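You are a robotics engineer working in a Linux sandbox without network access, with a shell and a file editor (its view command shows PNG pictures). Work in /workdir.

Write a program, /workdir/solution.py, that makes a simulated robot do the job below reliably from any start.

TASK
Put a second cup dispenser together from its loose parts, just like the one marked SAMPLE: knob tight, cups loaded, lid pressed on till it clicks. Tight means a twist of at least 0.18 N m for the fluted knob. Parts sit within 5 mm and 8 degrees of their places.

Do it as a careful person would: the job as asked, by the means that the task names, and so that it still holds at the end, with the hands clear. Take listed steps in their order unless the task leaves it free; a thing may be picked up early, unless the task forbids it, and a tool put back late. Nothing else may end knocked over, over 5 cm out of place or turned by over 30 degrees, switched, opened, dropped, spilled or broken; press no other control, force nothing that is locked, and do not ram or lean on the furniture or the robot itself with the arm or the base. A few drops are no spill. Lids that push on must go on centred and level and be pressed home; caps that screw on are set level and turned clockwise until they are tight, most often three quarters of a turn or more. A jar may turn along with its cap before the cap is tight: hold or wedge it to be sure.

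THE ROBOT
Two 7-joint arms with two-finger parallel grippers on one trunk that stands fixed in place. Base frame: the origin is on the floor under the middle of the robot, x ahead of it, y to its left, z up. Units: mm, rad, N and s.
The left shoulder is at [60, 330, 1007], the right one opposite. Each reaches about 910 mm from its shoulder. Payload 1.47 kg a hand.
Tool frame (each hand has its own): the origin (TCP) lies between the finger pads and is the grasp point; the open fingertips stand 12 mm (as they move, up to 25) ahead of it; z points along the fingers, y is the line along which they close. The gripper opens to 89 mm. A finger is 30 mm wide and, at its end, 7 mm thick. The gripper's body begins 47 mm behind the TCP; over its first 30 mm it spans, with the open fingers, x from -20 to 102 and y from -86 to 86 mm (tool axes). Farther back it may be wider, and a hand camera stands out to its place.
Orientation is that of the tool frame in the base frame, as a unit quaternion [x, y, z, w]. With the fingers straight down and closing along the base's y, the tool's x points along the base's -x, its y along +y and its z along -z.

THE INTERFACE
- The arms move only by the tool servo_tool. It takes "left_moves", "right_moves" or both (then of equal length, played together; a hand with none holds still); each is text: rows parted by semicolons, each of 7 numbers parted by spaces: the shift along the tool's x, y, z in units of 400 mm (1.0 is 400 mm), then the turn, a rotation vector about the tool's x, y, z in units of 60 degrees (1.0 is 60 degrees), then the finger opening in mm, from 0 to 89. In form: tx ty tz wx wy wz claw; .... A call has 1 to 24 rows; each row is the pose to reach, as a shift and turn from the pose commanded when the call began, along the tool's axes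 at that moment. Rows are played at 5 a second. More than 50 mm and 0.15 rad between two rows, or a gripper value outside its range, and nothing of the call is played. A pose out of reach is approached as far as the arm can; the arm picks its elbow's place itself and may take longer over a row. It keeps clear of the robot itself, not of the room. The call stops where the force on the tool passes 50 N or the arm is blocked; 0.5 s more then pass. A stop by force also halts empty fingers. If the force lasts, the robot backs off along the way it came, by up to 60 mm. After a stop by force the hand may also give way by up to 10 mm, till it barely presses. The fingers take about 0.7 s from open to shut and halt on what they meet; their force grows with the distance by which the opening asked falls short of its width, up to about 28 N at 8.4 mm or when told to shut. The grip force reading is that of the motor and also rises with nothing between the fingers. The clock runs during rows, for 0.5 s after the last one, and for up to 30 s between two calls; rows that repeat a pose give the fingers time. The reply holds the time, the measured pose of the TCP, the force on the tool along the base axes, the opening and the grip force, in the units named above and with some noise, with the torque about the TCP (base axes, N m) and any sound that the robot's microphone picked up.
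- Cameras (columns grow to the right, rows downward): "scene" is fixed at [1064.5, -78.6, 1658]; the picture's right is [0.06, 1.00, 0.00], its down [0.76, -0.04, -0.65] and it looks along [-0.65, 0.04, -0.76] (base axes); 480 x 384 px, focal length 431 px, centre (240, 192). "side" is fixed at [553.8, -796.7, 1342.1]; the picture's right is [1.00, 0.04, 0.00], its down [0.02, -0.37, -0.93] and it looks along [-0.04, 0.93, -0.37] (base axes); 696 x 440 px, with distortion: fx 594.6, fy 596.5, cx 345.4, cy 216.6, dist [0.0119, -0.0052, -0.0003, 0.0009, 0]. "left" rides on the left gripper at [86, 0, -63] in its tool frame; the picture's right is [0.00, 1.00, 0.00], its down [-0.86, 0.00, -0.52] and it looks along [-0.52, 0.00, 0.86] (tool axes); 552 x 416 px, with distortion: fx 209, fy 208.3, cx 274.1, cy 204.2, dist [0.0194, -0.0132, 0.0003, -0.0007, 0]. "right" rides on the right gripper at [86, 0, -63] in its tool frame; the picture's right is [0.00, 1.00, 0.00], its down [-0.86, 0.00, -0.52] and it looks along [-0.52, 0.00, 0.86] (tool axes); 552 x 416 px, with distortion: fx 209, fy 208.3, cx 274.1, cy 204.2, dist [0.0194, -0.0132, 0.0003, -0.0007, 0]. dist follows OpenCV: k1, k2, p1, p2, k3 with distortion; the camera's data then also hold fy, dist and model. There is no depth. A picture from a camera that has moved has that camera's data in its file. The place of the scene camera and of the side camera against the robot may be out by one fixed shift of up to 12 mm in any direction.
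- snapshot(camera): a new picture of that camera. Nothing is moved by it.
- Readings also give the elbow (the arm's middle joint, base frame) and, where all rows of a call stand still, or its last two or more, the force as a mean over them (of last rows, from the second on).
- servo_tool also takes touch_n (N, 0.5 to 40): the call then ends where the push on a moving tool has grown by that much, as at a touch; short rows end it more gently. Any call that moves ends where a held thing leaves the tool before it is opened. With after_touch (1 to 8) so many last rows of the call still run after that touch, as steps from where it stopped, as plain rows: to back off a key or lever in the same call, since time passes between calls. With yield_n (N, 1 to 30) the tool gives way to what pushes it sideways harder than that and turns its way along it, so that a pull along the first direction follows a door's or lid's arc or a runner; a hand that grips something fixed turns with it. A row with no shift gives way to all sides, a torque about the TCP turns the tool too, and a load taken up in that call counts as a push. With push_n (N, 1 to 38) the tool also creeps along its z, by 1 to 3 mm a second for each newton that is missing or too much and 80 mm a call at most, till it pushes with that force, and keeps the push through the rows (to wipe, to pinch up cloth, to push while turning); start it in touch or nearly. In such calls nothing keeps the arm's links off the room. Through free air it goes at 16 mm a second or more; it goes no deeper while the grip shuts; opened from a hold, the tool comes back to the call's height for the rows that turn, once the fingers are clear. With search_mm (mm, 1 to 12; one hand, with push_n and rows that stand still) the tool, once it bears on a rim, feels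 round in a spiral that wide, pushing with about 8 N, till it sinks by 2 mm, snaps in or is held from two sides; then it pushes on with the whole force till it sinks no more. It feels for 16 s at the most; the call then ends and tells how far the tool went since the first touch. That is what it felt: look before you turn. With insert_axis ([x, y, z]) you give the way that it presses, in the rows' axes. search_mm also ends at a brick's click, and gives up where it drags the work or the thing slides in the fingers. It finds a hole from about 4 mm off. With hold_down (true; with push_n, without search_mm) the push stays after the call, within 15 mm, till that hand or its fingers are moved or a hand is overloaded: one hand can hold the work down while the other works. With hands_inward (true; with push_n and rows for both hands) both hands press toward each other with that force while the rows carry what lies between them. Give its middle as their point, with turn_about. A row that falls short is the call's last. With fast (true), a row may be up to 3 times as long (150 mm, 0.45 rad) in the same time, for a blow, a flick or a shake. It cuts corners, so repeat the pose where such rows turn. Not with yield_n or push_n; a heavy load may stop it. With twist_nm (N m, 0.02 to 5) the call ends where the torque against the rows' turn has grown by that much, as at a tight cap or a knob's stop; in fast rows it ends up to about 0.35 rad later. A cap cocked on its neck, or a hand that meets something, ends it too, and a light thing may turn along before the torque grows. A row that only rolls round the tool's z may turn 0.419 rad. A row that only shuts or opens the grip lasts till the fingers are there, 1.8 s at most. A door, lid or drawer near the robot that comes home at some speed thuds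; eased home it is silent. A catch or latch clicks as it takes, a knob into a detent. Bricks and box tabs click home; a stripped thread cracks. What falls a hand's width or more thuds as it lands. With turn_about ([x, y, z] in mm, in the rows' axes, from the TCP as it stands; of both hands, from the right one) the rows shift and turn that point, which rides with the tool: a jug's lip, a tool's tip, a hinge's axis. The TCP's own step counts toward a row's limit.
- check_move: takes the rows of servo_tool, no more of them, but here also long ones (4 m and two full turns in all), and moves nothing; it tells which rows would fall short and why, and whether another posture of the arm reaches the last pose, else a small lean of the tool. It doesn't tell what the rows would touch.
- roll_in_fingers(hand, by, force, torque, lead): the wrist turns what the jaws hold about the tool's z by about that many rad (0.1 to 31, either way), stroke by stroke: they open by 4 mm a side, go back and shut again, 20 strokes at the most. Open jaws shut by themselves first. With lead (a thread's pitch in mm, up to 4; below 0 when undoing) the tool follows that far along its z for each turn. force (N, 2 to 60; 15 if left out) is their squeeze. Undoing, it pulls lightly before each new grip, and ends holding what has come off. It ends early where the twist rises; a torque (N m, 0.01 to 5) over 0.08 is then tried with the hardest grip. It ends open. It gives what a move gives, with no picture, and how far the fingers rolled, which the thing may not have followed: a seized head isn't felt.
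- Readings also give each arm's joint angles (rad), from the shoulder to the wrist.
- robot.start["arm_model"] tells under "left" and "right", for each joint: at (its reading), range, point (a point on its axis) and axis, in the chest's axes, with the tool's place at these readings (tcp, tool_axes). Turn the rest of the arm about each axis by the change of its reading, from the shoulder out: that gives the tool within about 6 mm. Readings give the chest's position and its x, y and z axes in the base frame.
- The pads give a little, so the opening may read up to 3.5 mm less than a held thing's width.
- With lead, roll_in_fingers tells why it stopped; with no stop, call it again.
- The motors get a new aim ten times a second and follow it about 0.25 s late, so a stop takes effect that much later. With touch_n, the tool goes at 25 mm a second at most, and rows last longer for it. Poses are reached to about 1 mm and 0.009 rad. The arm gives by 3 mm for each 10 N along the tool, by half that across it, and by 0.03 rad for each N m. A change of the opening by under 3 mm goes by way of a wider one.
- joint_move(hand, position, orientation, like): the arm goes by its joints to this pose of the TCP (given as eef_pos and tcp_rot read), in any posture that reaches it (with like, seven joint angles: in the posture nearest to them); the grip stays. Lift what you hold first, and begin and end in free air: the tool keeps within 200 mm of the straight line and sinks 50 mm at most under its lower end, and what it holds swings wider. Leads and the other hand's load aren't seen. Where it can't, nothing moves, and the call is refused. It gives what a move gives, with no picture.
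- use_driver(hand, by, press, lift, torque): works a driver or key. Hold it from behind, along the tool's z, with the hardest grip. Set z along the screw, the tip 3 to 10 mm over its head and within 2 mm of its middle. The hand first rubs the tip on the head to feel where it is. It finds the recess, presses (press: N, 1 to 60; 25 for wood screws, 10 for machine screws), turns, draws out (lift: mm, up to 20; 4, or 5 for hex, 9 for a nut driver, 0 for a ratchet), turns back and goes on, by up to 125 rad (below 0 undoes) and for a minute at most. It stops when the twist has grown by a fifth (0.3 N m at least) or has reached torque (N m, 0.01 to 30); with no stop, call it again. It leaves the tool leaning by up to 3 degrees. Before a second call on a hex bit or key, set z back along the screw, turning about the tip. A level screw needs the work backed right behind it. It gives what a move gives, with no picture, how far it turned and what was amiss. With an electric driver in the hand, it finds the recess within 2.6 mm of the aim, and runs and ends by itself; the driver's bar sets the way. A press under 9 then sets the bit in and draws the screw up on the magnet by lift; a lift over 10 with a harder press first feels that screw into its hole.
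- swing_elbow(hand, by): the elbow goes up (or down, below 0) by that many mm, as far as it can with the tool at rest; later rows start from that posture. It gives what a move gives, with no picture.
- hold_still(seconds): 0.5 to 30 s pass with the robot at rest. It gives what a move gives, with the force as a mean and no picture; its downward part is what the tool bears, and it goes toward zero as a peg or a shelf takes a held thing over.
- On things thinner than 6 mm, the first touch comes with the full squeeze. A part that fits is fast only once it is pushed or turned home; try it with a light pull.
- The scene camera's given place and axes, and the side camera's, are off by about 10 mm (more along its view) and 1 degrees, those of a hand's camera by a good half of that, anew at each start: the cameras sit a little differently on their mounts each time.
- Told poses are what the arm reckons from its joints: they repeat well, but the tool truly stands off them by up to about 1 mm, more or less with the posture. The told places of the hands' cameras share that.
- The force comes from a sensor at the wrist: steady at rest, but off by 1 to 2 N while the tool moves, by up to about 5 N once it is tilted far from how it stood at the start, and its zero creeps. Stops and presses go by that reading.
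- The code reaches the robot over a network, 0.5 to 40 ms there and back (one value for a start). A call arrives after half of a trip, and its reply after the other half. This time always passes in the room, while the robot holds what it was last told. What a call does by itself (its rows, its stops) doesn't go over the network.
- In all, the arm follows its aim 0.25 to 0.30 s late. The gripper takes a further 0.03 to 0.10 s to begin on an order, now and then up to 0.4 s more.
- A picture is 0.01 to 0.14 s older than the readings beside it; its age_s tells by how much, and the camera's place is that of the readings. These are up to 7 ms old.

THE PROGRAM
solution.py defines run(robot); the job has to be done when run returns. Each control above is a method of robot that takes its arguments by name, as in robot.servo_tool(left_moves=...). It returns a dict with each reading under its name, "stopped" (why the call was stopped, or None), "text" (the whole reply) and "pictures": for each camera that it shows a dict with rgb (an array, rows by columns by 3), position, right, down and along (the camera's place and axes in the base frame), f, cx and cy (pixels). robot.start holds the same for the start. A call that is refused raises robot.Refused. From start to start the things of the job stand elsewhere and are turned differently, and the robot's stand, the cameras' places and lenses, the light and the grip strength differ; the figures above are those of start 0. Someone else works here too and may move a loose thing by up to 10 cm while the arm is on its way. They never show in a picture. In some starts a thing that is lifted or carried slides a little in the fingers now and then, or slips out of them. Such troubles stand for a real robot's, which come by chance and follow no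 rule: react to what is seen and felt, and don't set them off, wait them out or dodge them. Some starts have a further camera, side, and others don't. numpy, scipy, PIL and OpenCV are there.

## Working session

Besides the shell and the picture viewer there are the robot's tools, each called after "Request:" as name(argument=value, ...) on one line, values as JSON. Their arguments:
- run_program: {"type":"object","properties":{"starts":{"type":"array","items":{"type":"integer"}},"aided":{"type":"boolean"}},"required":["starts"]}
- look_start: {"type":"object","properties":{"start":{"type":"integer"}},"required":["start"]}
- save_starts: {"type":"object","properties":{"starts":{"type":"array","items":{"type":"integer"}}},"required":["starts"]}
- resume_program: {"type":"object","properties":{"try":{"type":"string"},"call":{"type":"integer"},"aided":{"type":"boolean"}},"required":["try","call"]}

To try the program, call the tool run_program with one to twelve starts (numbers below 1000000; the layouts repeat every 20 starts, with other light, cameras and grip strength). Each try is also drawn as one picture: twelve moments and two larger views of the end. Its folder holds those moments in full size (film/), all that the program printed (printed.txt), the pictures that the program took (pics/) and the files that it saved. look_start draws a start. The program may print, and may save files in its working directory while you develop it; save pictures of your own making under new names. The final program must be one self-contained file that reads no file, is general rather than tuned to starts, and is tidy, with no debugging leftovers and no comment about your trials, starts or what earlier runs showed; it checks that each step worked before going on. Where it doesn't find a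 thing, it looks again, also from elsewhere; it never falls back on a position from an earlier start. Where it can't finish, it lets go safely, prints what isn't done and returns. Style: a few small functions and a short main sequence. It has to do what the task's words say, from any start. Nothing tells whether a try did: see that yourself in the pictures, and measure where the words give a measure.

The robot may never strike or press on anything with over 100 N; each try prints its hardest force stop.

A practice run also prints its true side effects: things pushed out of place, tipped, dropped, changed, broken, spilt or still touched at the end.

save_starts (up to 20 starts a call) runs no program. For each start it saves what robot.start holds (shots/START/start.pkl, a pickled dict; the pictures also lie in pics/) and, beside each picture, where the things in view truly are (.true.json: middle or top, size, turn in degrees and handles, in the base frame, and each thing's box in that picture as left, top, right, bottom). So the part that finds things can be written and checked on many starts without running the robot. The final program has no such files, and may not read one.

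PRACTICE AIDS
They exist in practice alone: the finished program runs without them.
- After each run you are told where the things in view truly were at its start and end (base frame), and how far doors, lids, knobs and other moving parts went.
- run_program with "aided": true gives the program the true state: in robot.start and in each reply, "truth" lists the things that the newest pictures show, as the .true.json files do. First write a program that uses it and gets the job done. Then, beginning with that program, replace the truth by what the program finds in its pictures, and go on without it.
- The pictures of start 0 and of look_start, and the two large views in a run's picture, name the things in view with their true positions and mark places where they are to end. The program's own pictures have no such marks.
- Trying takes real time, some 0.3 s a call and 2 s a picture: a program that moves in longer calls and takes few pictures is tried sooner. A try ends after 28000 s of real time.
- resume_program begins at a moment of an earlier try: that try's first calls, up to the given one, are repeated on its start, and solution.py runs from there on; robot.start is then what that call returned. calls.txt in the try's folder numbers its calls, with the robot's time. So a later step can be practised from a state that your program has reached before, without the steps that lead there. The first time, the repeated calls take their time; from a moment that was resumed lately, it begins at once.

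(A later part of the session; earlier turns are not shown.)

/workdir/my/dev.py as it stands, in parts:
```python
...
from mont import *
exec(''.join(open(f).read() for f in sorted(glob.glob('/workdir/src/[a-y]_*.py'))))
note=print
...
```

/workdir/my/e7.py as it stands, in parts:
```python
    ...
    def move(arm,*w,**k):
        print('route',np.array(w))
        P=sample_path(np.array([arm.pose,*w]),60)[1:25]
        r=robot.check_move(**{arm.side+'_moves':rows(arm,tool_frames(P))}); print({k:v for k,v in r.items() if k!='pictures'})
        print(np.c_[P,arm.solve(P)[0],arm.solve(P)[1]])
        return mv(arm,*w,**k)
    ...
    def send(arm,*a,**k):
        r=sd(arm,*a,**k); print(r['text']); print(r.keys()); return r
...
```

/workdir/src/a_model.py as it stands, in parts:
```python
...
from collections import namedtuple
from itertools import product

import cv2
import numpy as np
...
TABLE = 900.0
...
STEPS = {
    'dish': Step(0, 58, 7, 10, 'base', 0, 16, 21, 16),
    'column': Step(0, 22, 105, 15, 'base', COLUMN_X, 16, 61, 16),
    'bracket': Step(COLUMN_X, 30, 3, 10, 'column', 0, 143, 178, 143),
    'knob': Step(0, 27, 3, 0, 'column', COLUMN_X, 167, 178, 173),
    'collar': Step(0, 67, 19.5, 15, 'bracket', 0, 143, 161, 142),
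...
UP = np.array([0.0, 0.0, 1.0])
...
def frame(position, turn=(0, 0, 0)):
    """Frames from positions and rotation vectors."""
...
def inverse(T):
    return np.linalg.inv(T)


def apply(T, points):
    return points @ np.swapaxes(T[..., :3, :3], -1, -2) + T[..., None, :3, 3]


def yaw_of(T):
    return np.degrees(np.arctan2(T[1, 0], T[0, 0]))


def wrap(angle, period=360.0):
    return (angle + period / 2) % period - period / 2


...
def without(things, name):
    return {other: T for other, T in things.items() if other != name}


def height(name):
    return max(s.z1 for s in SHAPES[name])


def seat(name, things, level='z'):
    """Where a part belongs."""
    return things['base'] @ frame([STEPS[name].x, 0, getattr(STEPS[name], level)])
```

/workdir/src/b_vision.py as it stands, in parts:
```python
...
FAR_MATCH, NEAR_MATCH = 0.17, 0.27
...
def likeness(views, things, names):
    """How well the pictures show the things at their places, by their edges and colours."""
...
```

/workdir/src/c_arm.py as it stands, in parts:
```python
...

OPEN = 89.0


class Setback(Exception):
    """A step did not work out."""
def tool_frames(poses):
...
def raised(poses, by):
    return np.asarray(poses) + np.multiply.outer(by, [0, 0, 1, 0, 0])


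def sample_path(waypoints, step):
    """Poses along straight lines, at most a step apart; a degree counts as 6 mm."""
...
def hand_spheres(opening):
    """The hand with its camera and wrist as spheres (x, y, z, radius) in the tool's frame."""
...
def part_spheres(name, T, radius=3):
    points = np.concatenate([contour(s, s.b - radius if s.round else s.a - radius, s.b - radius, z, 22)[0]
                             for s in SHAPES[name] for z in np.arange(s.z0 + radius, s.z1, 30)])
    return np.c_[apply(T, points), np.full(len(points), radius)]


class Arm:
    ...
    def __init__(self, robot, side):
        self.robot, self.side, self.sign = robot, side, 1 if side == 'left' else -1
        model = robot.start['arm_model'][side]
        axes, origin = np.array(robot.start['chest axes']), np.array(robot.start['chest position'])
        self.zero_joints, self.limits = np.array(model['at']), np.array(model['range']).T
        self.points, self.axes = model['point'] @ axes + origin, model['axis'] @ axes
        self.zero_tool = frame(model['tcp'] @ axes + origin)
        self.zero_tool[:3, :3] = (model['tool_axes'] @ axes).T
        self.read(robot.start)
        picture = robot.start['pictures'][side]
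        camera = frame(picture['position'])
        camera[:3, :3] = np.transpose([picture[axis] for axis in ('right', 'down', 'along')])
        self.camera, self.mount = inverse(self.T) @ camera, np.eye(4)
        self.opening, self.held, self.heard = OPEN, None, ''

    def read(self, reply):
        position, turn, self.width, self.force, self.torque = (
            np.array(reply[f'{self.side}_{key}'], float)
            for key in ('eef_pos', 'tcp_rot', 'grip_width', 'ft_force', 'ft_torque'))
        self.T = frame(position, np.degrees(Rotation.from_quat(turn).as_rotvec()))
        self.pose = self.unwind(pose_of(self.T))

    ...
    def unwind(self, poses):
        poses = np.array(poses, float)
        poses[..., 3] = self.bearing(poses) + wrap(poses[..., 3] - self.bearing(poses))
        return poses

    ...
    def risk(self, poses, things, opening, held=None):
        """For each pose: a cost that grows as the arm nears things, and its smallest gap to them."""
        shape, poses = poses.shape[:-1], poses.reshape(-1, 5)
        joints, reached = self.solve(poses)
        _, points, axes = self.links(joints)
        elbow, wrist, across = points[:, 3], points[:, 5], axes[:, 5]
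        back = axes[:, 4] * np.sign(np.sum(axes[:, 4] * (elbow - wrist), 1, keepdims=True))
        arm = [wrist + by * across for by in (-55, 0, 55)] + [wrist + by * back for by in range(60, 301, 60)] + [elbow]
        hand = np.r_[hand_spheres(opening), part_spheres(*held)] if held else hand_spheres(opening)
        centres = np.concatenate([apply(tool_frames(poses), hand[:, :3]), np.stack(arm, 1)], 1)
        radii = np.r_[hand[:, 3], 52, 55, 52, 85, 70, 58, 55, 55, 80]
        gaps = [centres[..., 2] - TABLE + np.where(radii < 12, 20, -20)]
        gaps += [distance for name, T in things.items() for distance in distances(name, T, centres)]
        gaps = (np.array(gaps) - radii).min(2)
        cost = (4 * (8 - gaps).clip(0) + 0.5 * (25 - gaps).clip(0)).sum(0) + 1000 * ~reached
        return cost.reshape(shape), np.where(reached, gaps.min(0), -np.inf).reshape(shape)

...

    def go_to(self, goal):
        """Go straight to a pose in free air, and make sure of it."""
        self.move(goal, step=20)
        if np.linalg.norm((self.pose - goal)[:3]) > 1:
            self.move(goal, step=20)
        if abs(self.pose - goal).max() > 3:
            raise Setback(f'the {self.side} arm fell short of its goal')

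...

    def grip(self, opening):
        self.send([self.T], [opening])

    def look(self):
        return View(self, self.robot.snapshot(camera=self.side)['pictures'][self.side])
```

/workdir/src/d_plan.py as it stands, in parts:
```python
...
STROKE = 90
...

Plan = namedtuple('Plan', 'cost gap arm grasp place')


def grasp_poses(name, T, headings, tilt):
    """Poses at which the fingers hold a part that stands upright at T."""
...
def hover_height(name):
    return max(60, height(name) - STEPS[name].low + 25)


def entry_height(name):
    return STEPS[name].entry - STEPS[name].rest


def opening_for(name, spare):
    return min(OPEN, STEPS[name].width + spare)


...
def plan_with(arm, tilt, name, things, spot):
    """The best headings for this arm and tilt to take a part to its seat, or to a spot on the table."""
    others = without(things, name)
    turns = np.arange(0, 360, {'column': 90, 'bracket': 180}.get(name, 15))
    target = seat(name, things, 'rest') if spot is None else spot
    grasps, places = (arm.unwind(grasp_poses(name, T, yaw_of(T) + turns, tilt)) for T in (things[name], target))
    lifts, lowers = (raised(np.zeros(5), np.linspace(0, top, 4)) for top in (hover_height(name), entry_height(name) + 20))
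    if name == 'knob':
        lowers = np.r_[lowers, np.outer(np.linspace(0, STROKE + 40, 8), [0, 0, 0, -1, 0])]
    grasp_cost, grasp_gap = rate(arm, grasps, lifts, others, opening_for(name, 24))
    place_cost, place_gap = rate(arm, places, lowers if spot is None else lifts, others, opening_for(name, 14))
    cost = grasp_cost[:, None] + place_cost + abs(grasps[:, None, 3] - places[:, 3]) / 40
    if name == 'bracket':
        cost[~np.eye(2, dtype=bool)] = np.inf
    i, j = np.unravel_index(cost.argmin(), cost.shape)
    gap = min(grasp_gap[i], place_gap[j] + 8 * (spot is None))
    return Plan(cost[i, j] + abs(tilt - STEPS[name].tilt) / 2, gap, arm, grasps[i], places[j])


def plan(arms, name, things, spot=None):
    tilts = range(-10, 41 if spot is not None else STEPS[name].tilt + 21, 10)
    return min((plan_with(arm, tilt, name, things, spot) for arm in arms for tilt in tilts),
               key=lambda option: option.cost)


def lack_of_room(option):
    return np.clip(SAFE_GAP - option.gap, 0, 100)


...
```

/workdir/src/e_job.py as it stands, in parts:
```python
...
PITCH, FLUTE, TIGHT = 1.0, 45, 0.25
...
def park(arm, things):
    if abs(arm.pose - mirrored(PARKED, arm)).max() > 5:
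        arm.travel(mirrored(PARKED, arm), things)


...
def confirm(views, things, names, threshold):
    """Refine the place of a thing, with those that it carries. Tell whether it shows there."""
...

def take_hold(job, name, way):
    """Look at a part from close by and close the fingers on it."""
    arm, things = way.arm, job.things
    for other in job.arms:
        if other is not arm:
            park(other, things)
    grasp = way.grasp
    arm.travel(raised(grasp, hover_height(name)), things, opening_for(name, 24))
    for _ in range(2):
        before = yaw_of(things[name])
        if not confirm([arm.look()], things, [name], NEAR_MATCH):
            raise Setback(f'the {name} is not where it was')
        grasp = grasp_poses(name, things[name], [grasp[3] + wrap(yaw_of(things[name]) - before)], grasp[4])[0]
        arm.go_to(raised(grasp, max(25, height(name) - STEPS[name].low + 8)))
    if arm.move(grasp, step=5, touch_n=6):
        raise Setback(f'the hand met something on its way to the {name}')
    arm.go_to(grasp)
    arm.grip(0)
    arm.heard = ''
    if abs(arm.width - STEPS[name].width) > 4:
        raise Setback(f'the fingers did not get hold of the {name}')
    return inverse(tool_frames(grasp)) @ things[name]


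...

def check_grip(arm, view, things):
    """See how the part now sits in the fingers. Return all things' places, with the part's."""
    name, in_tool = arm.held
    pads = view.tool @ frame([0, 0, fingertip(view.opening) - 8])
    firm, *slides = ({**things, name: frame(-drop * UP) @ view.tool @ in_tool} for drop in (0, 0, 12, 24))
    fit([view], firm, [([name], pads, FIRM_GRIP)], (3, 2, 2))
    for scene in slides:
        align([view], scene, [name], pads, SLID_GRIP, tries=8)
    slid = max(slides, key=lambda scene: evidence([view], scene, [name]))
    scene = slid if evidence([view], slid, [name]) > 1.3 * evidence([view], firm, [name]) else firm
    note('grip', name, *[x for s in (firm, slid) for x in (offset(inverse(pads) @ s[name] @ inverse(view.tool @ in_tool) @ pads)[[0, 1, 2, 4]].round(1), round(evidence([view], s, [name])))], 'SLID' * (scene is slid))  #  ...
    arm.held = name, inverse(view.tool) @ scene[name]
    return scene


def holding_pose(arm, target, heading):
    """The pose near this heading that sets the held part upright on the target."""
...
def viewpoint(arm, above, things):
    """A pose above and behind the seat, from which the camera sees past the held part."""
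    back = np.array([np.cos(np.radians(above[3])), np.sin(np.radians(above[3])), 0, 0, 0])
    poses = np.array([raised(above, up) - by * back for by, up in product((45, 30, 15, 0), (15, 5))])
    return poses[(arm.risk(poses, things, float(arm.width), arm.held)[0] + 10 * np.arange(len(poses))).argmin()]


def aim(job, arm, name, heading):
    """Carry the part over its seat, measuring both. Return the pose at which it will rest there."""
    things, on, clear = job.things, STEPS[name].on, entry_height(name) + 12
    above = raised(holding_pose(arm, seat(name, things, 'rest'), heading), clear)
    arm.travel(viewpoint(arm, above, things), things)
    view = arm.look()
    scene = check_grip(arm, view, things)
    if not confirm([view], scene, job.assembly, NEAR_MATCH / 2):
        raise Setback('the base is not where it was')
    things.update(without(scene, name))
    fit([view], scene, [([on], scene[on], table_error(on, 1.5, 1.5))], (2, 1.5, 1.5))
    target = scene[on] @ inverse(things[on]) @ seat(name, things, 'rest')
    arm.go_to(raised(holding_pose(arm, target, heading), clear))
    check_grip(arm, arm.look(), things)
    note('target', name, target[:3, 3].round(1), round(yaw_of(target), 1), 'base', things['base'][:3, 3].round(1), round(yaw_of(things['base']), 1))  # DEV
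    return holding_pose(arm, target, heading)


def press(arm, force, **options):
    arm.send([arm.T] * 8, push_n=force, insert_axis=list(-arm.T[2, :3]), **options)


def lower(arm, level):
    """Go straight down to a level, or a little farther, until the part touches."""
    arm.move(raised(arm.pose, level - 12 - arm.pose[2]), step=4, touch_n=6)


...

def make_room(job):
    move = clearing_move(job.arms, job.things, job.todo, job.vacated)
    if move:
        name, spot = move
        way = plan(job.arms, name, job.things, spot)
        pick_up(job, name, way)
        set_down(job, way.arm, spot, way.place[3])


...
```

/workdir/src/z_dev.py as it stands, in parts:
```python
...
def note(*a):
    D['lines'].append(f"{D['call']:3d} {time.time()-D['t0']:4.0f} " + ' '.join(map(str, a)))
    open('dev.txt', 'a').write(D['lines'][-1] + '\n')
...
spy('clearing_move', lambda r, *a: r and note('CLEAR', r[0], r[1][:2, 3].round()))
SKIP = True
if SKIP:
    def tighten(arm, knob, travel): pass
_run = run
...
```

```bash
cd /workdir && export OMP_NUM_THREADS=1 OPENBLAS_NUM_THREADS=1; cat > my/ed.py <<'EOF'
def sub(f,a,b,cnt=1):
    s=open(f).read(); assert s.count(a)>=1,(f,a); open(f,'w').write(s.replace(a,b,cnt))
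def between(f,a,b,new):
    s=open(f).read(); i=s.index(a); j=s.index(b,i) if b else len(s); open(f,'w').write(s[:i]+new+s[j:])
A,B,C,D,E,Z=['/workdir/src/'+n+'.py' for n in('a_model','b_vision','c_arm','d_plan','e_job','z_dev')]
EOF
python - <<'EOF'
exec(open('my/ed.py').read())
between(C,"    def go_to(self","    def grip(self",'''    def go_to(self, *waypoints, step=20):
        """Go through waypoints in free air, and make sure of the last one."""
        self.move(*waypoints, step=step)
        if abs(self.pose - waypoints[-1]).max() > 2.5:
            self.move(waypoints[-1], step=step)
        if abs(self.pose - waypoints[-1]).max() > 5:
            raise Setback(f'the {self.side} arm fell short of its goal')

    def ways_up(self, pose, levels, things, opening, held=None):
        """For each level: the best pose there to rise to in a straight line, with the line's cost and gap."""
        inward = np.r_[self.points[0, :2] - pose[:2], 0, 0, 0]
        moves = [pull * inward + [0, 0, 0, 0, lean] for lean in (0, 15) for pull in (0, 0.1, 0.2, 0.3)]
        tops = raised(pose, (levels - pose[2]).clip(0))[:, None] + moves
        cost, gap = self.risk(np.linspace(pose, tops, 7)[1:], things, opening, held)
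        best = np.arange(len(levels)), (cost.max(0) + 0.3 * np.arange(len(moves))).argmin(1)
        return tops[best], cost.max(0)[best], gap.min(0)[best]

    def travel(self, goal, things, opening=None):
        """Go up, across and down to a pose by the way that keeps clearest of the things."""
        goal, self.opening = self.unwind(goal), opening or self.opening
        load = things, float(self.width) if self.held else self.opening, self.held
        levels = np.arange(min(self.pose[2], goal[2]), 1400, 35)
        tops = [self.ways_up(pose, levels, *load)[0] for pose in (self.pose, goal)]
        routes = [np.array([self.pose, first, second, goal]) for first, second in zip(*tops)]
        paths = [sample_path(route, 20) for route in routes]
        costs = np.split(self.risk(np.concatenate(paths), *load)[0], np.cumsum([len(path) for path in paths])[:-1])
        best = np.argmin([(cost + 1).sum() for cost in costs])
        note('route', self.side, routes[best][1:].round().tolist(), 'gap', self.risk(paths[best][2:-2] if len(paths[best]) > 4 else paths[best], things, load[1])[1].min().round(), self.risk(paths[best], *load)[1].min().round())  # DEV
        self.go_to(*routes[best][1:], step=40)

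''')
sub(C,"""        hand = np.r_[hand_spheres(opening), part_spheres(*held)] if held else hand_spheres(opening)
        centres = np.concatenate([apply(tool_frames(poses), hand[:, :3]), np.stack(arm, 1)], 1)
""","""        hand = hand_spheres(opening)
        if held:
            name, in_tool = held
            hand = np.r_[hand, part_spheres(name, in_tool), part_spheres(name, in_tool @ frame(-SLIDE * UP))]
        centres = np.concatenate([apply(tool_frames(poses), hand[:, :3]), np.stack(arm, 1)], 1)
""")
sub(C,"OPEN = 89.0\n","OPEN = 89.0\n# How far a held part may slide down in the fingers.\nSLIDE = 24\n")
between(D,"def plan(arms","def lack_of_room",'''def with_way_out(option, name, things):
    """The plan, rated also by the way between the part and the free air over everything."""
    hover = raised(option.grasp, hover_height(name))
    _, (cost,), (gap,) = option.arm.ways_up(hover, np.array([TABLE + 270]), without(things, name), STEPS[name].width)
    return option._replace(cost=option.cost + cost, gap=min(option.gap, gap))


def plan(arms, name, things, spot=None):
    """The best arm and poses for a part. A way that was tried before counts as worse."""
    tilts = range(-10, 41 if spot is not None else STEPS[name].tilt + 21, 10)
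    best = None
    for option in sorted((plan_with(arm, tilt, name, things, spot) for arm in arms for tilt in tilts), key=cost_of):
        if best is None or option.cost < best.cost:
            best = min(filter(None, (best, with_way_out(option, name, things))), key=cost_of)
    return best


''')
sub(D,"Plan = namedtuple('Plan', 'cost gap arm grasp place')\n","Plan = namedtuple('Plan', 'cost gap arm grasp place')\ncost_of = attrgetter('cost')\n")
sub(A,"from itertools import product\n","from itertools import product\nfrom operator import attrgetter\n")
sub(D,"    return Plan(cost[i, j] + abs(tilt - STEPS[name].tilt) / 2, gap","    return Plan(cost[i, j] + abs(tilt - STEPS[name].tilt) / 2 + 10 * arm.tried.count((name, tilt)), gap")
sub(C,"self.opening, self.held, self.heard = OPEN, None, ''","self.opening, self.held, self.heard, self.tried = OPEN, None, '', []")
sub(D,"def entry_height",'''def clear_height(name):
    """How far over the grasp the fingertips are clear of the part."""
    return max(25, height(name) - STEPS[name].low + 8)


def entry_height''')
sub(D,"    return max(60, height(name) - STEPS[name].low + 25)","    return max(60, clear_height(name) + 17)")
sub(D,"for top in (hover_height(name), entry_height(name) + 20))","for top in (hover_height(name), max(entry_height(name) + 20, clear_height(name) + 5)))")

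between(E,"def take_hold","def check_grip",'''def take_hold(job, names, way):
    """Look from close by at a part, the last of the things that stand together, and grip it."""
    arm, grasp, name, things = way.arm, way.grasp, names[-1], job.things
    for other in job.arms:
        if other is not arm:
            park(other, things)
    arm.tried.append((name, grasp[4]))
    arm.travel(raised(grasp, hover_height(name)), things, opening_for(name, 24))
    for _ in range(2):
        before = yaw_of(things[name])
        if not confirm([arm.look()], things, names, NEAR_MATCH if names == [name] else FAR_MATCH):
            raise Setback(f'the {name} is not where it was')
        grasp = grasp_poses(name, things[name], [grasp[3] + wrap(yaw_of(things[name]) - before)], grasp[4])[0]
        arm.go_to(raised(grasp, clear_height(name)))
    if arm.move(grasp, step=5, touch_n=6):
        raise Setback(f'the hand met something on its way to the {name}')
    arm.grip(0)
    arm.heard = ''
    if abs(arm.width - STEPS[name].width) > 4:
        raise Setback(f'the fingers did not get hold of the {name}')


def pick_up(job, name, way):
    arm = way.arm
    take_hold(job, [name], way)
    job.origin = job.things.pop(name), way.grasp[3]
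    in_tool = inverse(arm.T) @ job.origin[0]
    arm.held = name, frame([0, -in_tool[1, 3], 0]) @ in_tool
    arm.go_to(raised(arm.pose, hover_height(name)))


''')
sub(E,"for drop in (0, 0, 12, 24))","for drop in (0, 0, SLIDE / 2, SLIDE))")
sub(E,"product((45, 30, 15, 0), (15, 5))])","product((45, 30, 15, 0), (25, 10))])")
sub(E,"+ 10 * np.arange(len(poses))).argmin()]","+ 15 * np.arange(len(poses))).argmin()]")
between(E,"def press(arm","def make_room",'''def lower(arm, level, force=6, step=4):
    """Go straight down toward a level, until the part bears with this force."""
    arm.move(raised(arm.pose, level - 2 * force - arm.pose[2]), step=step, touch_n=force)


def insert(job, arm, name, heading):
    """Lower the held part into its seat. If it catches on the rim, aim again and feel for the way in."""
    for feel in (False, True, True):
        target = aim(job, arm, name, heading)
        pose = holding_pose(arm, target, heading)
        inside = pose[2] + max(2.5, min(5, entry_height(name) / 2))
        arm.go_to(raised(pose, entry_height(name) + 5))
        lower(arm, pose[2])
        if feel and arm.pose[2] > inside:
            arm.send([arm.T] * 8, push_n=8, search_mm=4, insert_axis=list(-arm.T[2, :3]))
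            lower(arm, pose[2])
        note('inserted', name, round(arm.pose[2] - pose[2], 1))  # DEV
        if arm.pose[2] < inside:
            return target
        arm.go_to(raised(arm.pose, pose[2] + entry_height(name) + 15 - arm.pose[2]))
    raise Setback(f'the {name} does not go in')


def release(arm, name):
    arm.held = None
    arm.grip(opening_for(name, 14))
    arm.go_to(raised(arm.pose, clear_height(name) + 5))


def set_down(job, arm, spot, heading):
    name = arm.held[0]
    arm.travel(raised(holding_pose(arm, spot, heading), hover_height(name)), job.things)
    check_grip(arm, arm.look(), job.things)
    pose = holding_pose(arm, spot, heading)
    arm.go_to(raised(pose, 15))
    lower(arm, pose[2])
    job.things[name] = frame(spot[:3, 3], yaw_of(arm.T @ arm.held[1]) * UP)
    release(arm, name)


def tighten(arm, knob, way, travel):
    """Run the knob down its thread stroke by stroke, then turn it in small steps until it is tight."""
    heading = way.place[3]

    def turned(angles, down=0):
        return tool_frames(grasp_poses('knob', frame(-down * UP) @ knob, heading - np.array(angles), way.place[4]))

    def regrip(angle):
        arm.opening = opening_for('knob', 15)
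        arm.send([arm.T, *turned(np.linspace(heading - arm.pose[3], angle, 6)[1:])], fast=True)
        arm.send(turned([angle] * 3), [arm.opening, arm.opening, 0])
        if abs(arm.width - STEPS['knob'].width) > 4:
            raise Setback('the knob is not on its stud')

    for stroke in range(32):
        regrip(0)
        if arm.send(turned(np.linspace(0, STROKE, 13)[1:], down=1.5), twist_nm=0.12)['stopped']:
            break
        if stroke * PITCH * STROKE / 360 < travel:
            knob = frame(-UP * PITCH * STROKE / 360) @ knob
    else:
        raise Setback('the knob does not take the thread')
    regrip((heading - arm.pose[3]) % FLUTE)
    free, highest = arm.torque[2], 0
    for angle in heading - arm.pose[3] + np.arange(3, 80, 3):
        arm.send(turned([angle] * 3))
        twist = arm.torque[2] - free
        highest = max(highest, twist)
        if twist > TIGHT or highest > max(0.22, twist + 0.02):
            break
    note('tight', stroke, round(highest, 2))  # DEV
    if highest < 0.2:
        raise Setback('the knob is not tight')


def press_home(arm):
    for force in (18, 24, 30):
        if 'snap' not in arm.heard:
            lower(arm, arm.pose[2], force, step=2.5)
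    if 'snap' not in arm.heard:
        raise Setback('the lid does not click')


def install(job, name):
    """Bring a part to its seat, unless it is there already, make it fast and check the result."""
    way, things = plan(job.arms, name, job.things), job.things
    arm = way.arm
    if np.linalg.norm((things[name] - seat(name, things))[:3, 3]) > 10:
        pick_up(job, name, way)
        place = insert(job, arm, name, way.place[3])
        arm.held, things[name] = None, seat(name, things)
        job.vacated.append(job.origin[0])
    elif name in ('knob', 'lid'):
        things[name] = seat(name, things)
        take_hold(job, job.assembly + [name], way._replace(grasp=way.place))
        place = things[name]
    else:
        return
    if name == 'knob':
        tighten(arm, place, way, (place - things[name])[2, 3])
    if name == 'lid':
        press_home(arm)
    release(arm, name)
    view, scene = arm.look(), dict(things)
    if not confirm([view], scene, job.assembly + [name], 0) or likeness([view], scene, [name]) < 0.1:
        raise Setback(f'the {name} does not show in its place')
    note('done', name, round(likeness([view], scene, [name]), 2))  # DEV


''')
sub(E,"Return the pose at which it will rest there.","Return where it is to rest.")
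sub(E,"  # DEV\n    return holding_pose(arm, target, heading)\n","  # DEV\n    return target\n")
sub(Z,"SKIP = True","SKIP = False")
sub(Z,"def tighten(arm, knob, travel): pass","def tighten(*a): pass")
EOF
grep -n "in_tool\[1" src/e_job.py
```

```text
108:    arm.held = name, frame([0, -in_tool[1, 3], 0]) @ in_tool
```

```bash
cd /workdir && ls && cat build.sh && wc -l src/*.py && cat src/a_model.py
```

```text
build.sh
my
pics
runs
shots
solution.py
src
start0
#!/bin/bash
# usage: build.sh dev|final
cd /workdir
if [ "$1" = dev ]; then cat src/[a-z]_*.py > solution.py; else cat src/[a-y]_*.py | grep -v '# DEV$' > solution.py; fi
python -c "import ast;ast.parse(open('solution.py').read())" && wc -l solution.py
  217 src/a_model.py
  247 src/b_vision.py
  197 src/c_arm.py
  113 src/d_plan.py
  306 src/e_job.py
   75 src/z_dev.py
 1155 total
"""Assemble a cup dispenser from its loose parts, guided by the two hand cameras.

Lengths are in mm and angles in degrees. A frame is a 4 x 4 matrix. A part's frame has its origin
at the part's foot, z up and x toward the column. A hand pose is (x, y, z, heading, tilt): heading
is the direction in which the hand camera stands out, tilt leans the fingers that way.
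"""
from collections import namedtuple
from itertools import product
from operator import attrgetter

import cv2
import numpy as np
from scipy.spatial.transform import Rotation

# ---------------------------------------------------------------- the parts

TABLE = 900.0
WORK_AREA = (220, 860), (-400, 340)
COLUMN_X = 72.0
TEAL, DARK, GREY = range(3)

# An upright piece of a part. a, b: lower and upper radius if round, else half length and width.
# rims: further edges that go round it, each (radius, height).
Solid = namedtuple('Solid', 'round x a b z0 z1 colour bore rims')


def ring(radius, z0, z1, colour, bore=0, rims=(), x=0, top=None):
    return Solid(True, x, radius, top or radius, z0, z1, colour, bore, rims)


def block(a, b, z0, z1, colour, rims=(), x=0):
    return Solid(False, x, a, b, z0, z1, colour, 0, rims)


SHAPES = {
    'base': [block(70, 55, 2, 15, TEAL, x=24), ring(34.5, 16, 21, TEAL, 30, [(31.5, 21)]),
             block(15, 15, 16, 61, TEAL, [(12.5, 61)], COLUMN_X)],
    'dish': [ring(29, 0, 18.4, GREY, 25.7, [(25.7, 18.4)])],
    'column': [block(11, 11, 0, 143.8, GREY, [(10, 145)]), ring(2.7, 145, 161.5, GREY)],
    'bracket': [ring(36, 0, 18, TEAL, 30, [(31.5, 18), (30, 0)]), block(12, 14, 0, 18, TEAL, x=46),
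                block(15, 15, 0, 23.5, TEAL, x=COLUMN_X), ring(4, 22, 23.5, TEAL, x=COLUMN_X)],
    'knob': [ring(13.5, 5, 17, DARK, rims=[(2.8, 17.7)])],
    'collar': [ring(29, 0, 8, GREY, 23.2, [(23.2, 1), (23.2, 8), (25.8, 8)]),
               ring(29.3, 8, 24, GREY, 26.2, [(26.3, 24)]), ring(33.4, 18, 35.4, GREY, 29.3, [(29.5, 34)])],
    'tube': [ring(28.9, 0, 59.3, GREY, 26.6), ring(28.9, 59.3, 74.7, TEAL, 26.6, [(26.6, 73.5), (26.6, 59.3)])],
    'cups': [ring(16.5, 0, 52, GREY, top=22), ring(25, 52, 90, GREY, rims=[(17.5, 90)]),
             ring(25, 90, 135.5, GREY, 22.8, [(22.8, 135.8)])],
    'lid': [ring(32.5, 0, 12.4, GREY), ring(10.4, 12.4, 29.6, GREY)],
}
PERIOD = {'base': 360, 'sample': 360, 'bracket': 360, 'column': 90}

# grip_x, width, low, tilt: where the fingers hold the part, how wide it is there, how low they may
# reach and how they best lean. on: the part that takes it. x, z: its place in the base's frame.
# entry, rest: the heights at which it enters that place and to which it goes without force.
Step = namedtuple('Step', 'grip_x width low tilt on x z entry rest')
STEPS = {
    'dish': Step(0, 58, 7, 10, 'base', 0, 16, 21, 16),
    'column': Step(0, 22, 105, 15, 'base', COLUMN_X, 16, 61, 16),
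    'bracket': Step(COLUMN_X, 30, 3, 10, 'column', 0, 143, 178, 143),
    'knob': Step(0, 27, 3, 0, 'column', COLUMN_X, 167, 178, 173),
    'collar': Step(0, 67, 19.5, 15, 'bracket', 0, 143, 161, 142),
    'tube': Step(0, 58, 45, 30, 'collar', 0, 165, 178, 164),
    'cups': Step(0, 50, 112, 30, 'tube', 0, 96, 240, 143),
    'lid': Step(0, 21, 14.5, 15, 'tube', 0, 232, 240, 235),
}
SHAPES['sample'] = SHAPES['base'] + [
    s._replace(x=s.x + step.x, z0=s.z0 + step.z, z1=s.z1 + step.z, rims=())
    for name, step in STEPS.items() for s in SHAPES[name]]

# ---------------------------------------------------------------- geometry

UP = np.array([0.0, 0.0, 1.0])
HIGH_ABOVE = 5000 * UP


def frame(position, turn=(0, 0, 0)):
    """Frames from positions and rotation vectors."""
    position, turn = np.broadcast_arrays(position, turn)
    T = np.tile(np.eye(4), position.shape[:-1] + (1, 1))
    T[..., :3, :3] = Rotation.from_rotvec(np.radians(turn)).as_matrix()
    T[..., :3, 3] = position
    return T


def nudge(six):
    return frame(six[..., :3], six[..., 3:])


def offset(T):
    return np.r_[T[:3, 3], np.degrees(Rotation.from_matrix(T[:3, :3]).as_rotvec())]


def inverse(T):
    return np.linalg.inv(T)


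def apply(T, points):
    return points @ np.swapaxes(T[..., :3, :3], -1, -2) + T[..., None, :3, 3]


def yaw_of(T):
    return np.degrees(np.arctan2(T[1, 0], T[0, 0]))


def wrap(angle, period=360.0):
    return (angle + period / 2) % period - period / 2


def fingertip(opening):
    """How far the fingertips stand ahead of the TCP."""
    return np.sqrt(55 ** 2 - (opening / 2 - 9) ** 2) - 30


def contour(s, a, b, z, spacing):
    """Points round a solid at height z, and their tangents."""
    if s.round:
        t = np.linspace(0, 2 * np.pi, max(8, int(2 * np.pi * a / spacing)), endpoint=False)
        return np.c_[s.x + a * np.cos(t), a * np.sin(t), z + 0 * t], np.c_[-np.sin(t), np.cos(t), 0 * t]
    corners = np.array([[a, b, 0], [-a, b, 0], [-a, -b, 0], [a, -b, 0]]) + [s.x, 0, z]
    return joined(segment(p, q, spacing) for p, q in zip(corners, np.roll(corners, 1, 0)))


def segment(p, q, spacing):
    length = np.linalg.norm(np.subtract(q, p)) + 1e-9
    count = max(1, int(length / spacing))
    return np.linspace(p, q, count + 2)[1:-1], np.tile(np.subtract(q, p) / length, (count, 1))


def joined(pieces):
    return tuple(map(np.concatenate, zip(*pieces)))


def edges(name, eye, spacing):
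    """Points on the edges of a part that show from the eye, and their tangents, in its own frame."""
    pieces = []
    for s in SHAPES[name]:
        pieces += [contour(s, s.a, s.b, s.z0, spacing), contour(s, s.b if s.round else s.a, s.b, s.z1, spacing)]
        pieces += [contour(s, radius, radius, z, spacing) for radius, z in s.rims]
        away = np.hypot(eye[0] - s.x, eye[1])
        if not s.round:
            uprights = [[(i * s.a, j * s.b)] * 2 for i in (-1, 1) for j in (-1, 1)]
        elif away > s.a:
            angles = np.arctan2(eye[1], eye[0] - s.x) + np.arccos(s.a / away) * np.array([-1, 1])
            uprights = [np.outer([s.a, s.b], [np.cos(t), np.sin(t)]) for t in angles]
        else:
            uprights = []
        pieces += [segment((s.x + p[0], p[1], s.z0), (s.x + q[0], q[1], s.z1), spacing) for p, q in uprights]
    points, tangents = joined(pieces)
    seen = ~hidden(name, points, eye)
    return points[seen], tangents[seen]


def colour_points(name):
    """Points just under the faces that show from above, and the colour that each should have."""
    pieces = []
    for s in SHAPES[name]:
        a, b = ((size + s.bore) / 2 if s.bore else 0.75 * size for size in (s.a, s.b))
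        points = contour(s, a, b, s.z1, 0.5 * a)[0]
        points = points[~hidden(name, points, HIGH_ABOVE)] - 4 * UP
        pieces.append((points, np.full(len(points), s.colour)))
    return joined(pieces)


def crossing(s, points, rays, a, b):
    """From where to where the rays lie within a solid's walls, as fractions of their length."""
    p, d = points[:, :2] - [s.x, 0], rays[:, :2]
    if s.round:
        dd, pd = (d * d).sum(1) + 1e-9, (p * d).sum(1)
        root = np.sqrt(np.maximum(pd ** 2 - dd * ((p * p).sum(1) - ((a + b) / 2) ** 2), 0))
        return (-pd - root) / dd, (-pd + root) / dd
    t = np.sort([(-p - [a, b]) / d, (-p + [a, b]) / d], 0)
    return t[0].max(1), t[1].min(1)


def hidden(name, points, eye, skin=0.5):
    """Which points a part hides from the eye, all in its own frame."""
    rays = eye - points + 1e-7
    result = np.zeros(len(points), bool)
    for s in SHAPES[name]:
        z = np.sort((np.array([[s.z0 + skin], [s.z1 - skin]]) - points[:, 2]) / rays[:, 2], 0)
        near, far = crossing(s, points, rays, s.a - skin, s.b - skin)
        near, far = np.maximum(near, z[0]).clip(0), np.minimum(far, z[1]).clip(None, 1)
        bore_near, bore_far = crossing(s, points, rays, s.bore + skin, s.bore + skin)
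        result |= (far > near) & ((near < bore_near) | (far > bore_far))
    return result


def distances(name, T, points):
    """Distance of points from each solid of a part, its hollows taken as filled."""
    x, y, z = np.moveaxis((points - T[:3, 3]) @ T[:3, :3], -1, 0)
    for s in SHAPES[name]:
        if s.round:
            side = (np.hypot(x - s.x, y) - s.b).clip(0)
        else:
            side = np.hypot((abs(x - s.x) - s.a).clip(0), (abs(y) - s.b).clip(0))
        yield np.hypot(side, np.maximum(z - s.z1, s.z0 - z).clip(0))


def is_free(spots, things, margin=8):
    free = np.ones(spots.shape[:-1], bool)
    for name, T in things.items():
        for distance in distances(name, T, spots + 8 * UP):
            free &= distance > margin
    return free


def without(things, name):
    return {other: T for other, T in things.items() if other != name}


def height(name):
    return max(s.z1 for s in SHAPES[name])


def seat(name, things, level='z'):
    """Where a part belongs."""
    return things['base'] @ frame([STEPS[name].x, 0, getattr(STEPS[name], level)])
```

```bash
cd /workdir && cat src/b_vision.py
```

```text
# ---------------------------------------------------------------- vision

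# The least likeness at which a thing counts as seen, from the lookouts and from close by.
FAR_MATCH, NEAR_MATCH = 0.17, 0.27
# Expected errors: x, y, z and the turns about these axes.
MOUNT_ERROR = np.array([7, 7, 7, 0.7, 0.7, 0.7])
# Straight pieces of a finger's outline in the tool's axes, from the middle of its tip's inner edge.
FINGER = np.array([[(15, 7.9, -15), (15, 7.9, -3)], [(15, 6.5, -1.5), (15, 2, -1.5)],
                   [(13, 0.35, -1.5), (-13, 0.35, -1.5)], [(-15, 0.35, -5), (-15, 0.35, -30)]])


class View:
    """A picture of a hand camera, prepared for matching."""

    def __init__(self, arm, picture):
        self.arm, self.tool, self.opening = arm, arm.T, float(arm.width)
        self.lens = np.array([[picture['f'], 0, picture['cx'] - 0.5],
                              [0, picture.get('fy', picture['f']), picture['cy'] - 0.5], [0, 0, 1]])
        rgb = np.float32(picture['rgb'])
        maps = cv2.initUndistortRectifyMap(self.lens, np.float64(picture.get('dist', np.zeros(5))), None,
                                           self.lens, rgb.shape[1::-1], cv2.CV_32F)
        rgb = cv2.GaussianBlur(cv2.remap(rgb, *maps, cv2.INTER_CUBIC, borderMode=cv2.BORDER_REPLICATE), (0, 0), 0.7)
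        self.rgb = rgb = rgb.clip(0) / np.percentile(rgb, 85)
        dx, dy = (cv2.Scharr(rgb, -1, *order, scale=1 / 32) for order in ((1, 0), (0, 1)))
        energy = (dx * dx + dy * dy).sum(2)
        self.noise = 0.012 + 2 * np.sqrt(np.percentile(energy, 35))
        scale = cv2.dilate(energy, np.ones((3, 3))) + self.noise ** 2
        grain = np.dstack([(dx * dx - dy * dy).sum(2) / scale, 2 * (dx * dy).sum(2) / scale])
        self.grain = 1.3 * grain - 0.8 * cv2.GaussianBlur(grain, (0, 0), 3)
        r, g, b = np.moveaxis(rgb, 2, 0)
        teal = ((np.minimum(g, b) - r) / (g + r + 0.15) * 8 - 0.7).clip(0, 1)
        dark = (3.2 - 6 * rgb.max(2)).clip(0, 1) * (1 - teal)
        self.colours = np.dstack([teal, dark, 1 - teal])
        self.mask_hand()

    @property
    def camera(self):
        return self.tool @ self.arm.camera @ self.arm.mount

    def project(self, points, T=np.eye(4)):
        M = np.float32(self.lens @ (inverse(self.camera) @ T)[..., :3, :])
        q = apply(M, np.float32(points))
        return q[..., :2] / q[..., 2:].clip(1)

    def mask_hand(self):
        """Mark the pixels that show the room, and those that show what is between the fingers."""
        self.inside = np.pad(np.ones(np.subtract(self.rgb.shape[:2], (42, 10)), np.float32), ((5, 37), (5, 5)))
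        clear, y, tip = self.inside.copy(), self.opening / 2, fingertip(self.opening)
        finger = [(0, tip + 1), (9, tip + 1), (20, tip - 45), (0, tip - 45)]
        links = [(2, tip - 40), (35, tip - 36), (70, -65), (-5, -65)]
        for outline, side in product((finger, links), (-1, 1)):
            corners = [(x, side * (y + out - 1), z) for out, z in outline for x in (-16, 16)]
            cv2.fillConvexPoly(clear, cv2.convexHull(np.int32(self.project(corners, self.tool))), 0)
        self.clear = cv2.erode(clear, np.ones((5, 5)))

    def eye_in(self, T):
        return (inverse(T) @ self.camera)[:3, 3]

    def unhidden(self, name, points, things):
        """Which points of a thing neither the hand nor another thing hides."""
        at = self.project(points, things[name])
        between = abs(apply(inverse(self.tool) @ things[name], points)[:, 1]) < self.opening / 2 + 0.7
        seen = np.where(between, lookup(self.inside, at), lookup(self.clear, at)) > 0.9
        for other, T in things.items():
            if other != name:
                seen[seen] = ~hidden(other, apply(inverse(T) @ things[name], points[seen]), self.eye_in(T))
        return seen

    def visible_edges(self, name, things):
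        """Points on the edges of a thing that show, evenly spread in the picture, and their tangents."""
        T, eye = things[name], self.eye_in(things[name])
        points, tangents = edges(name, eye, np.linalg.norm(eye - height(name) * UP) / 90)
        seen = np.flatnonzero(self.unhidden(name, points, things))
        seen = seen[np.unique(self.project(points[seen], T) // 2.5 @ [1, 1000], return_index=True)[1]]
        return apply(T, points[seen]), tangents[seen] @ T[:3, :3].T

    def finger_edges(self):
        outline = FINGER + [0, self.opening / 2, fingertip(self.opening)]
        points, tangents = joined(segment(p * [1, side, 1], q * [1, side, 1], 1.0)
                                  for side in (-1, 1) for p, q in outline)
        return apply(self.tool, points), tangents @ self.tool[:3, :3].T

    def edge_match(self, points, tangents, T=np.eye(4)):
        """How well the picture's edges run along the tangents, from -1 to 1 for each point."""
        at = self.project(points, T)
        u, v = np.moveaxis(self.project(points + tangents, T) - at, -1, 0)
        grain = lookup(self.grain, at)
        return (grain[..., 0] * (v * v - u * u) - grain[..., 1] * 2 * u * v) / (u * u + v * v + 1e-3)

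    def colour_match(self, points, colours, T):
        return lookup(self.colours, self.project(points, T))[..., np.arange(len(colours)), colours]

    def edge_errors(self, points, tangents, reach):
        """For each point: pixels to the nearest edge, their change with the point, and a weight."""
        at = self.project(points)
        normal = (self.project(points + tangents) - at)[:, ::-1] * [1, -1]
        normal /= np.linalg.norm(normal, axis=1, keepdims=True) + 1e-9
        across = np.arange(-reach - 0.75, reach + 0.8, 0.25)
        profile = lookup(self.rgb, at[:, None] + normal[:, None] * across[:, None], cv2.INTER_CUBIC)
        slope = np.linalg.norm(profile[:, 4:] - profile[:, :-4], axis=2)
        peaks = slope[:, 1:-1] * (slope[:, 1:-1] >= np.maximum(slope[:, 2:], slope[:, :-2]))
        peaks, across = peaks / (peaks + 2 * self.noise), across[3:-3]
        best = (peaks * np.exp(-1.5 * (across / reach) ** 2)).argmax(1)
        change = np.stack([((self.project(points + step) - at) * normal).sum(1) for step in np.eye(3)], 1)
        return across[best], change, peaks[np.arange(len(best)), best] ** 2


def lookup(image, at, method=cv2.INTER_LINEAR):
    """The image's values at the given pixels."""
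    flat = np.float32(at).reshape(-1, 2)
    padded = np.pad(flat, ((0, 1024 - len(flat) % 1024), (0, 0))).reshape(-1, 1024, 2)
    values = cv2.remap(image, padded, None, method).reshape((-1,) + image.shape[2:])
    return values[:len(flat)].reshape(at.shape[:-1] + image.shape[2:])


def lever(points, change, pivot):
    """How the errors change as the points shift along and turn about the pivot's axes."""
    return np.c_[change @ pivot[:3, :3], np.radians(np.cross(points - pivot[:3, 3], change)) @ pivot[:3, :3]]


def fit(views, things, groups, reaches, calibrate=False, guess=np.zeros(6)):
    """Move groups of things, each (names, pivot, expected error), until their edges meet the pictures."""
    arms = list({view.arm: None for view in views}) if calibrate else []
    sigma = np.concatenate([group[2] for group in groups] + [MOUNT_ERROR for _ in arms])
    state = np.array([guess for _ in groups] + [offset(arm.mount) for arm in arms])
    first = dict(things)

    def adopt():
        for (names, pivot, _), six in zip(groups, state):
            things.update({name: pivot @ nudge(six) @ inverse(pivot) @ first[name] for name in names})
        for arm, six in zip(arms, state[len(groups):]):
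            arm.mount = nudge(six)

    adopt()
    for reach in reaches:
        rows = []
        for view in views:
            seen = [(k, *view.visible_edges(name, things)) for k, group in enumerate(groups) for name in group[0]]
            for k, points, tangents in seen + [(None, *view.finger_edges())] * calibrate:
                error, change, weight = view.edge_errors(points, tangents, reach)
                J = np.zeros((len(points),) + state.shape)
                if k is not None:
                    J[:, k] = lever(points, change, groups[k][1] @ frame(state[k, :3]))
                if calibrate:
                    J[:, len(groups) + arms.index(view.arm)] = -lever(points, change, view.camera)
                rows.append((error, J.reshape(len(points), state.size), weight))
        error, J, weight = joined(rows)
        step = np.zeros(state.size)
        for _ in range(8):
            JW = J.T * (0.3 * weight / (1 + ((error - J @ step) / (0.35 * reach)) ** 2) ** 2)
            step = np.linalg.solve(JW @ J + np.diag(sigma ** -2.0), JW @ error - state.ravel() / sigma ** 2)
        state += step.reshape(-1, 6)
        adopt()


def likeness(views, things, names):
    """How well the pictures show the things at their places, by their edges and colours."""
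    edge, colour = [np.zeros(5)], [np.ones(1)]
    for view, name in product(views, names):
        edge.append(view.edge_match(*view.visible_edges(name, things)))
        points, colours = colour_points(name)
        seen = view.unhidden(name, points, things)
        colour.append(view.colour_match(points[seen], colours[seen], things[name]))
    return np.concatenate(edge).mean() * np.sqrt(np.concatenate(colour).mean())


def evidence(views, things, names, moves=np.eye(4)):
    """How much of the things' edges the pictures show, were they moved so."""
    return sum(view.edge_match(*view.visible_edges(name, things), moves).sum(-1)
               for view, name in product(views, names))


def align(views, things, names, pivot, error, tries=1):
    """Fit things as one body: try many poses within the expected error and refine the best ones."""
    trials = np.random.default_rng(0).normal(size=(2 * 18 ** np.sum(error > 1), 6)) * (error > 1)
    scores = evidence(views, things, names, pivot @ nudge(trials * error) @ inverse(pivot))
    scores *= 1 - 0.01 * (trials ** 2).sum(1)
    fits = []
    for _ in range(tries):
        guess = trials[scores.argmax()]
        scores[np.linalg.norm(trials - guess, axis=1) < 0.4] = -np.inf
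        fits.append(dict(things))
        fit(views, fits[-1], [(names, pivot, error)], (3, 2, 2), guess=guess * error)
    things.update(max(fits, key=lambda result: evidence(views, result, names)))
    return likeness(views, things, names)


def grid(*axes):
    return np.stack(np.meshgrid(*axes), -1).reshape(-1, len(axes))


def find_mount(views):
    """Shift a camera until the fingers stand where its pictures show them."""
    shifts = grid(np.arange(-14, 14.1), np.arange(-14, 14.1), np.arange(-26, 26.1, 2))
    score = sum(view.edge_match(*view.finger_edges(), frame(-shifts @ view.camera[:3, :3].T)).sum(1) for view in views)
    views[0].arm.mount = frame(shifts[score.argmax()])
    fit(views, {}, [], (5, 4, 3, 2), calibrate=True)
    for view in views:
        view.mask_hand()


def mean_match(views, match, points, values, T):
    """The mean of a match for each frame T, over the points that the hand does not hide."""
    total, count = 0, len(points) * 0.7
    for view in views:
        clear = lookup(view.clear, view.project(points, T))
        total, count = total + (match(view, points, values, T) * clear).sum(1), count + clear.sum(1)
    return total / count


def candidates(views, name, things, count=6):
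    """The likeliest upright places of a thing in the part of the work area that is still free."""
    step = {'base': 9, 'sample': 9, 'bracket': 5}.get(name, 3)
    spots = grid(*(np.arange(*span, step) for span in WORK_AREA), TABLE)
    spots = spots[is_free(spots, things)]
    colours, outline = colour_points(name), edges(name, HIGH_ABOVE, (4 if name == 'column' else 2.5) * step)
    places, scores = [], []
    for yaw in np.arange(0, PERIOD.get(name, 1), 15):
        T = frame(spots, UP * yaw)
        colour = mean_match(views, View.colour_match, *colours, T)
        likely = colour > 0.6 * colour.max()
        edge = mean_match(views, View.edge_match, *outline, T[likely])
        places.append(T[likely])
        scores.append(colour[likely] * (edge + 0.1))
    places, scores = np.concatenate(places), np.concatenate(scores)
    for _ in range(count):
        best = places[scores.argmax()]
        yield best
        scores[np.linalg.norm(places[:, :3, 3] - best[:3, 3], axis=1) < 5 * step] = -1


def table_error(name, shift=4, turn=5):
    """The expected error in the place of a thing that stands upright at a known height."""
    return np.array([shift, shift, 0.01, 0.01, 0.01, turn if name in PERIOD else 0.01])


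def search(views, things, names):
    """Add those of the named things that the pictures show on the table, the surest first."""
    finds = []
    for name in names:
        for T in candidates(views, name, things):
            trial = {**things, name: T}
            finds.append((align(views, trial, [name], T, table_error(name)), name, trial[name]))
    for score, name, T in sorted(finds, key=lambda find: -find[0]):
        if score > FAR_MATCH and name not in things and is_free(T[:3, 3], things):
            things[name] = T
```

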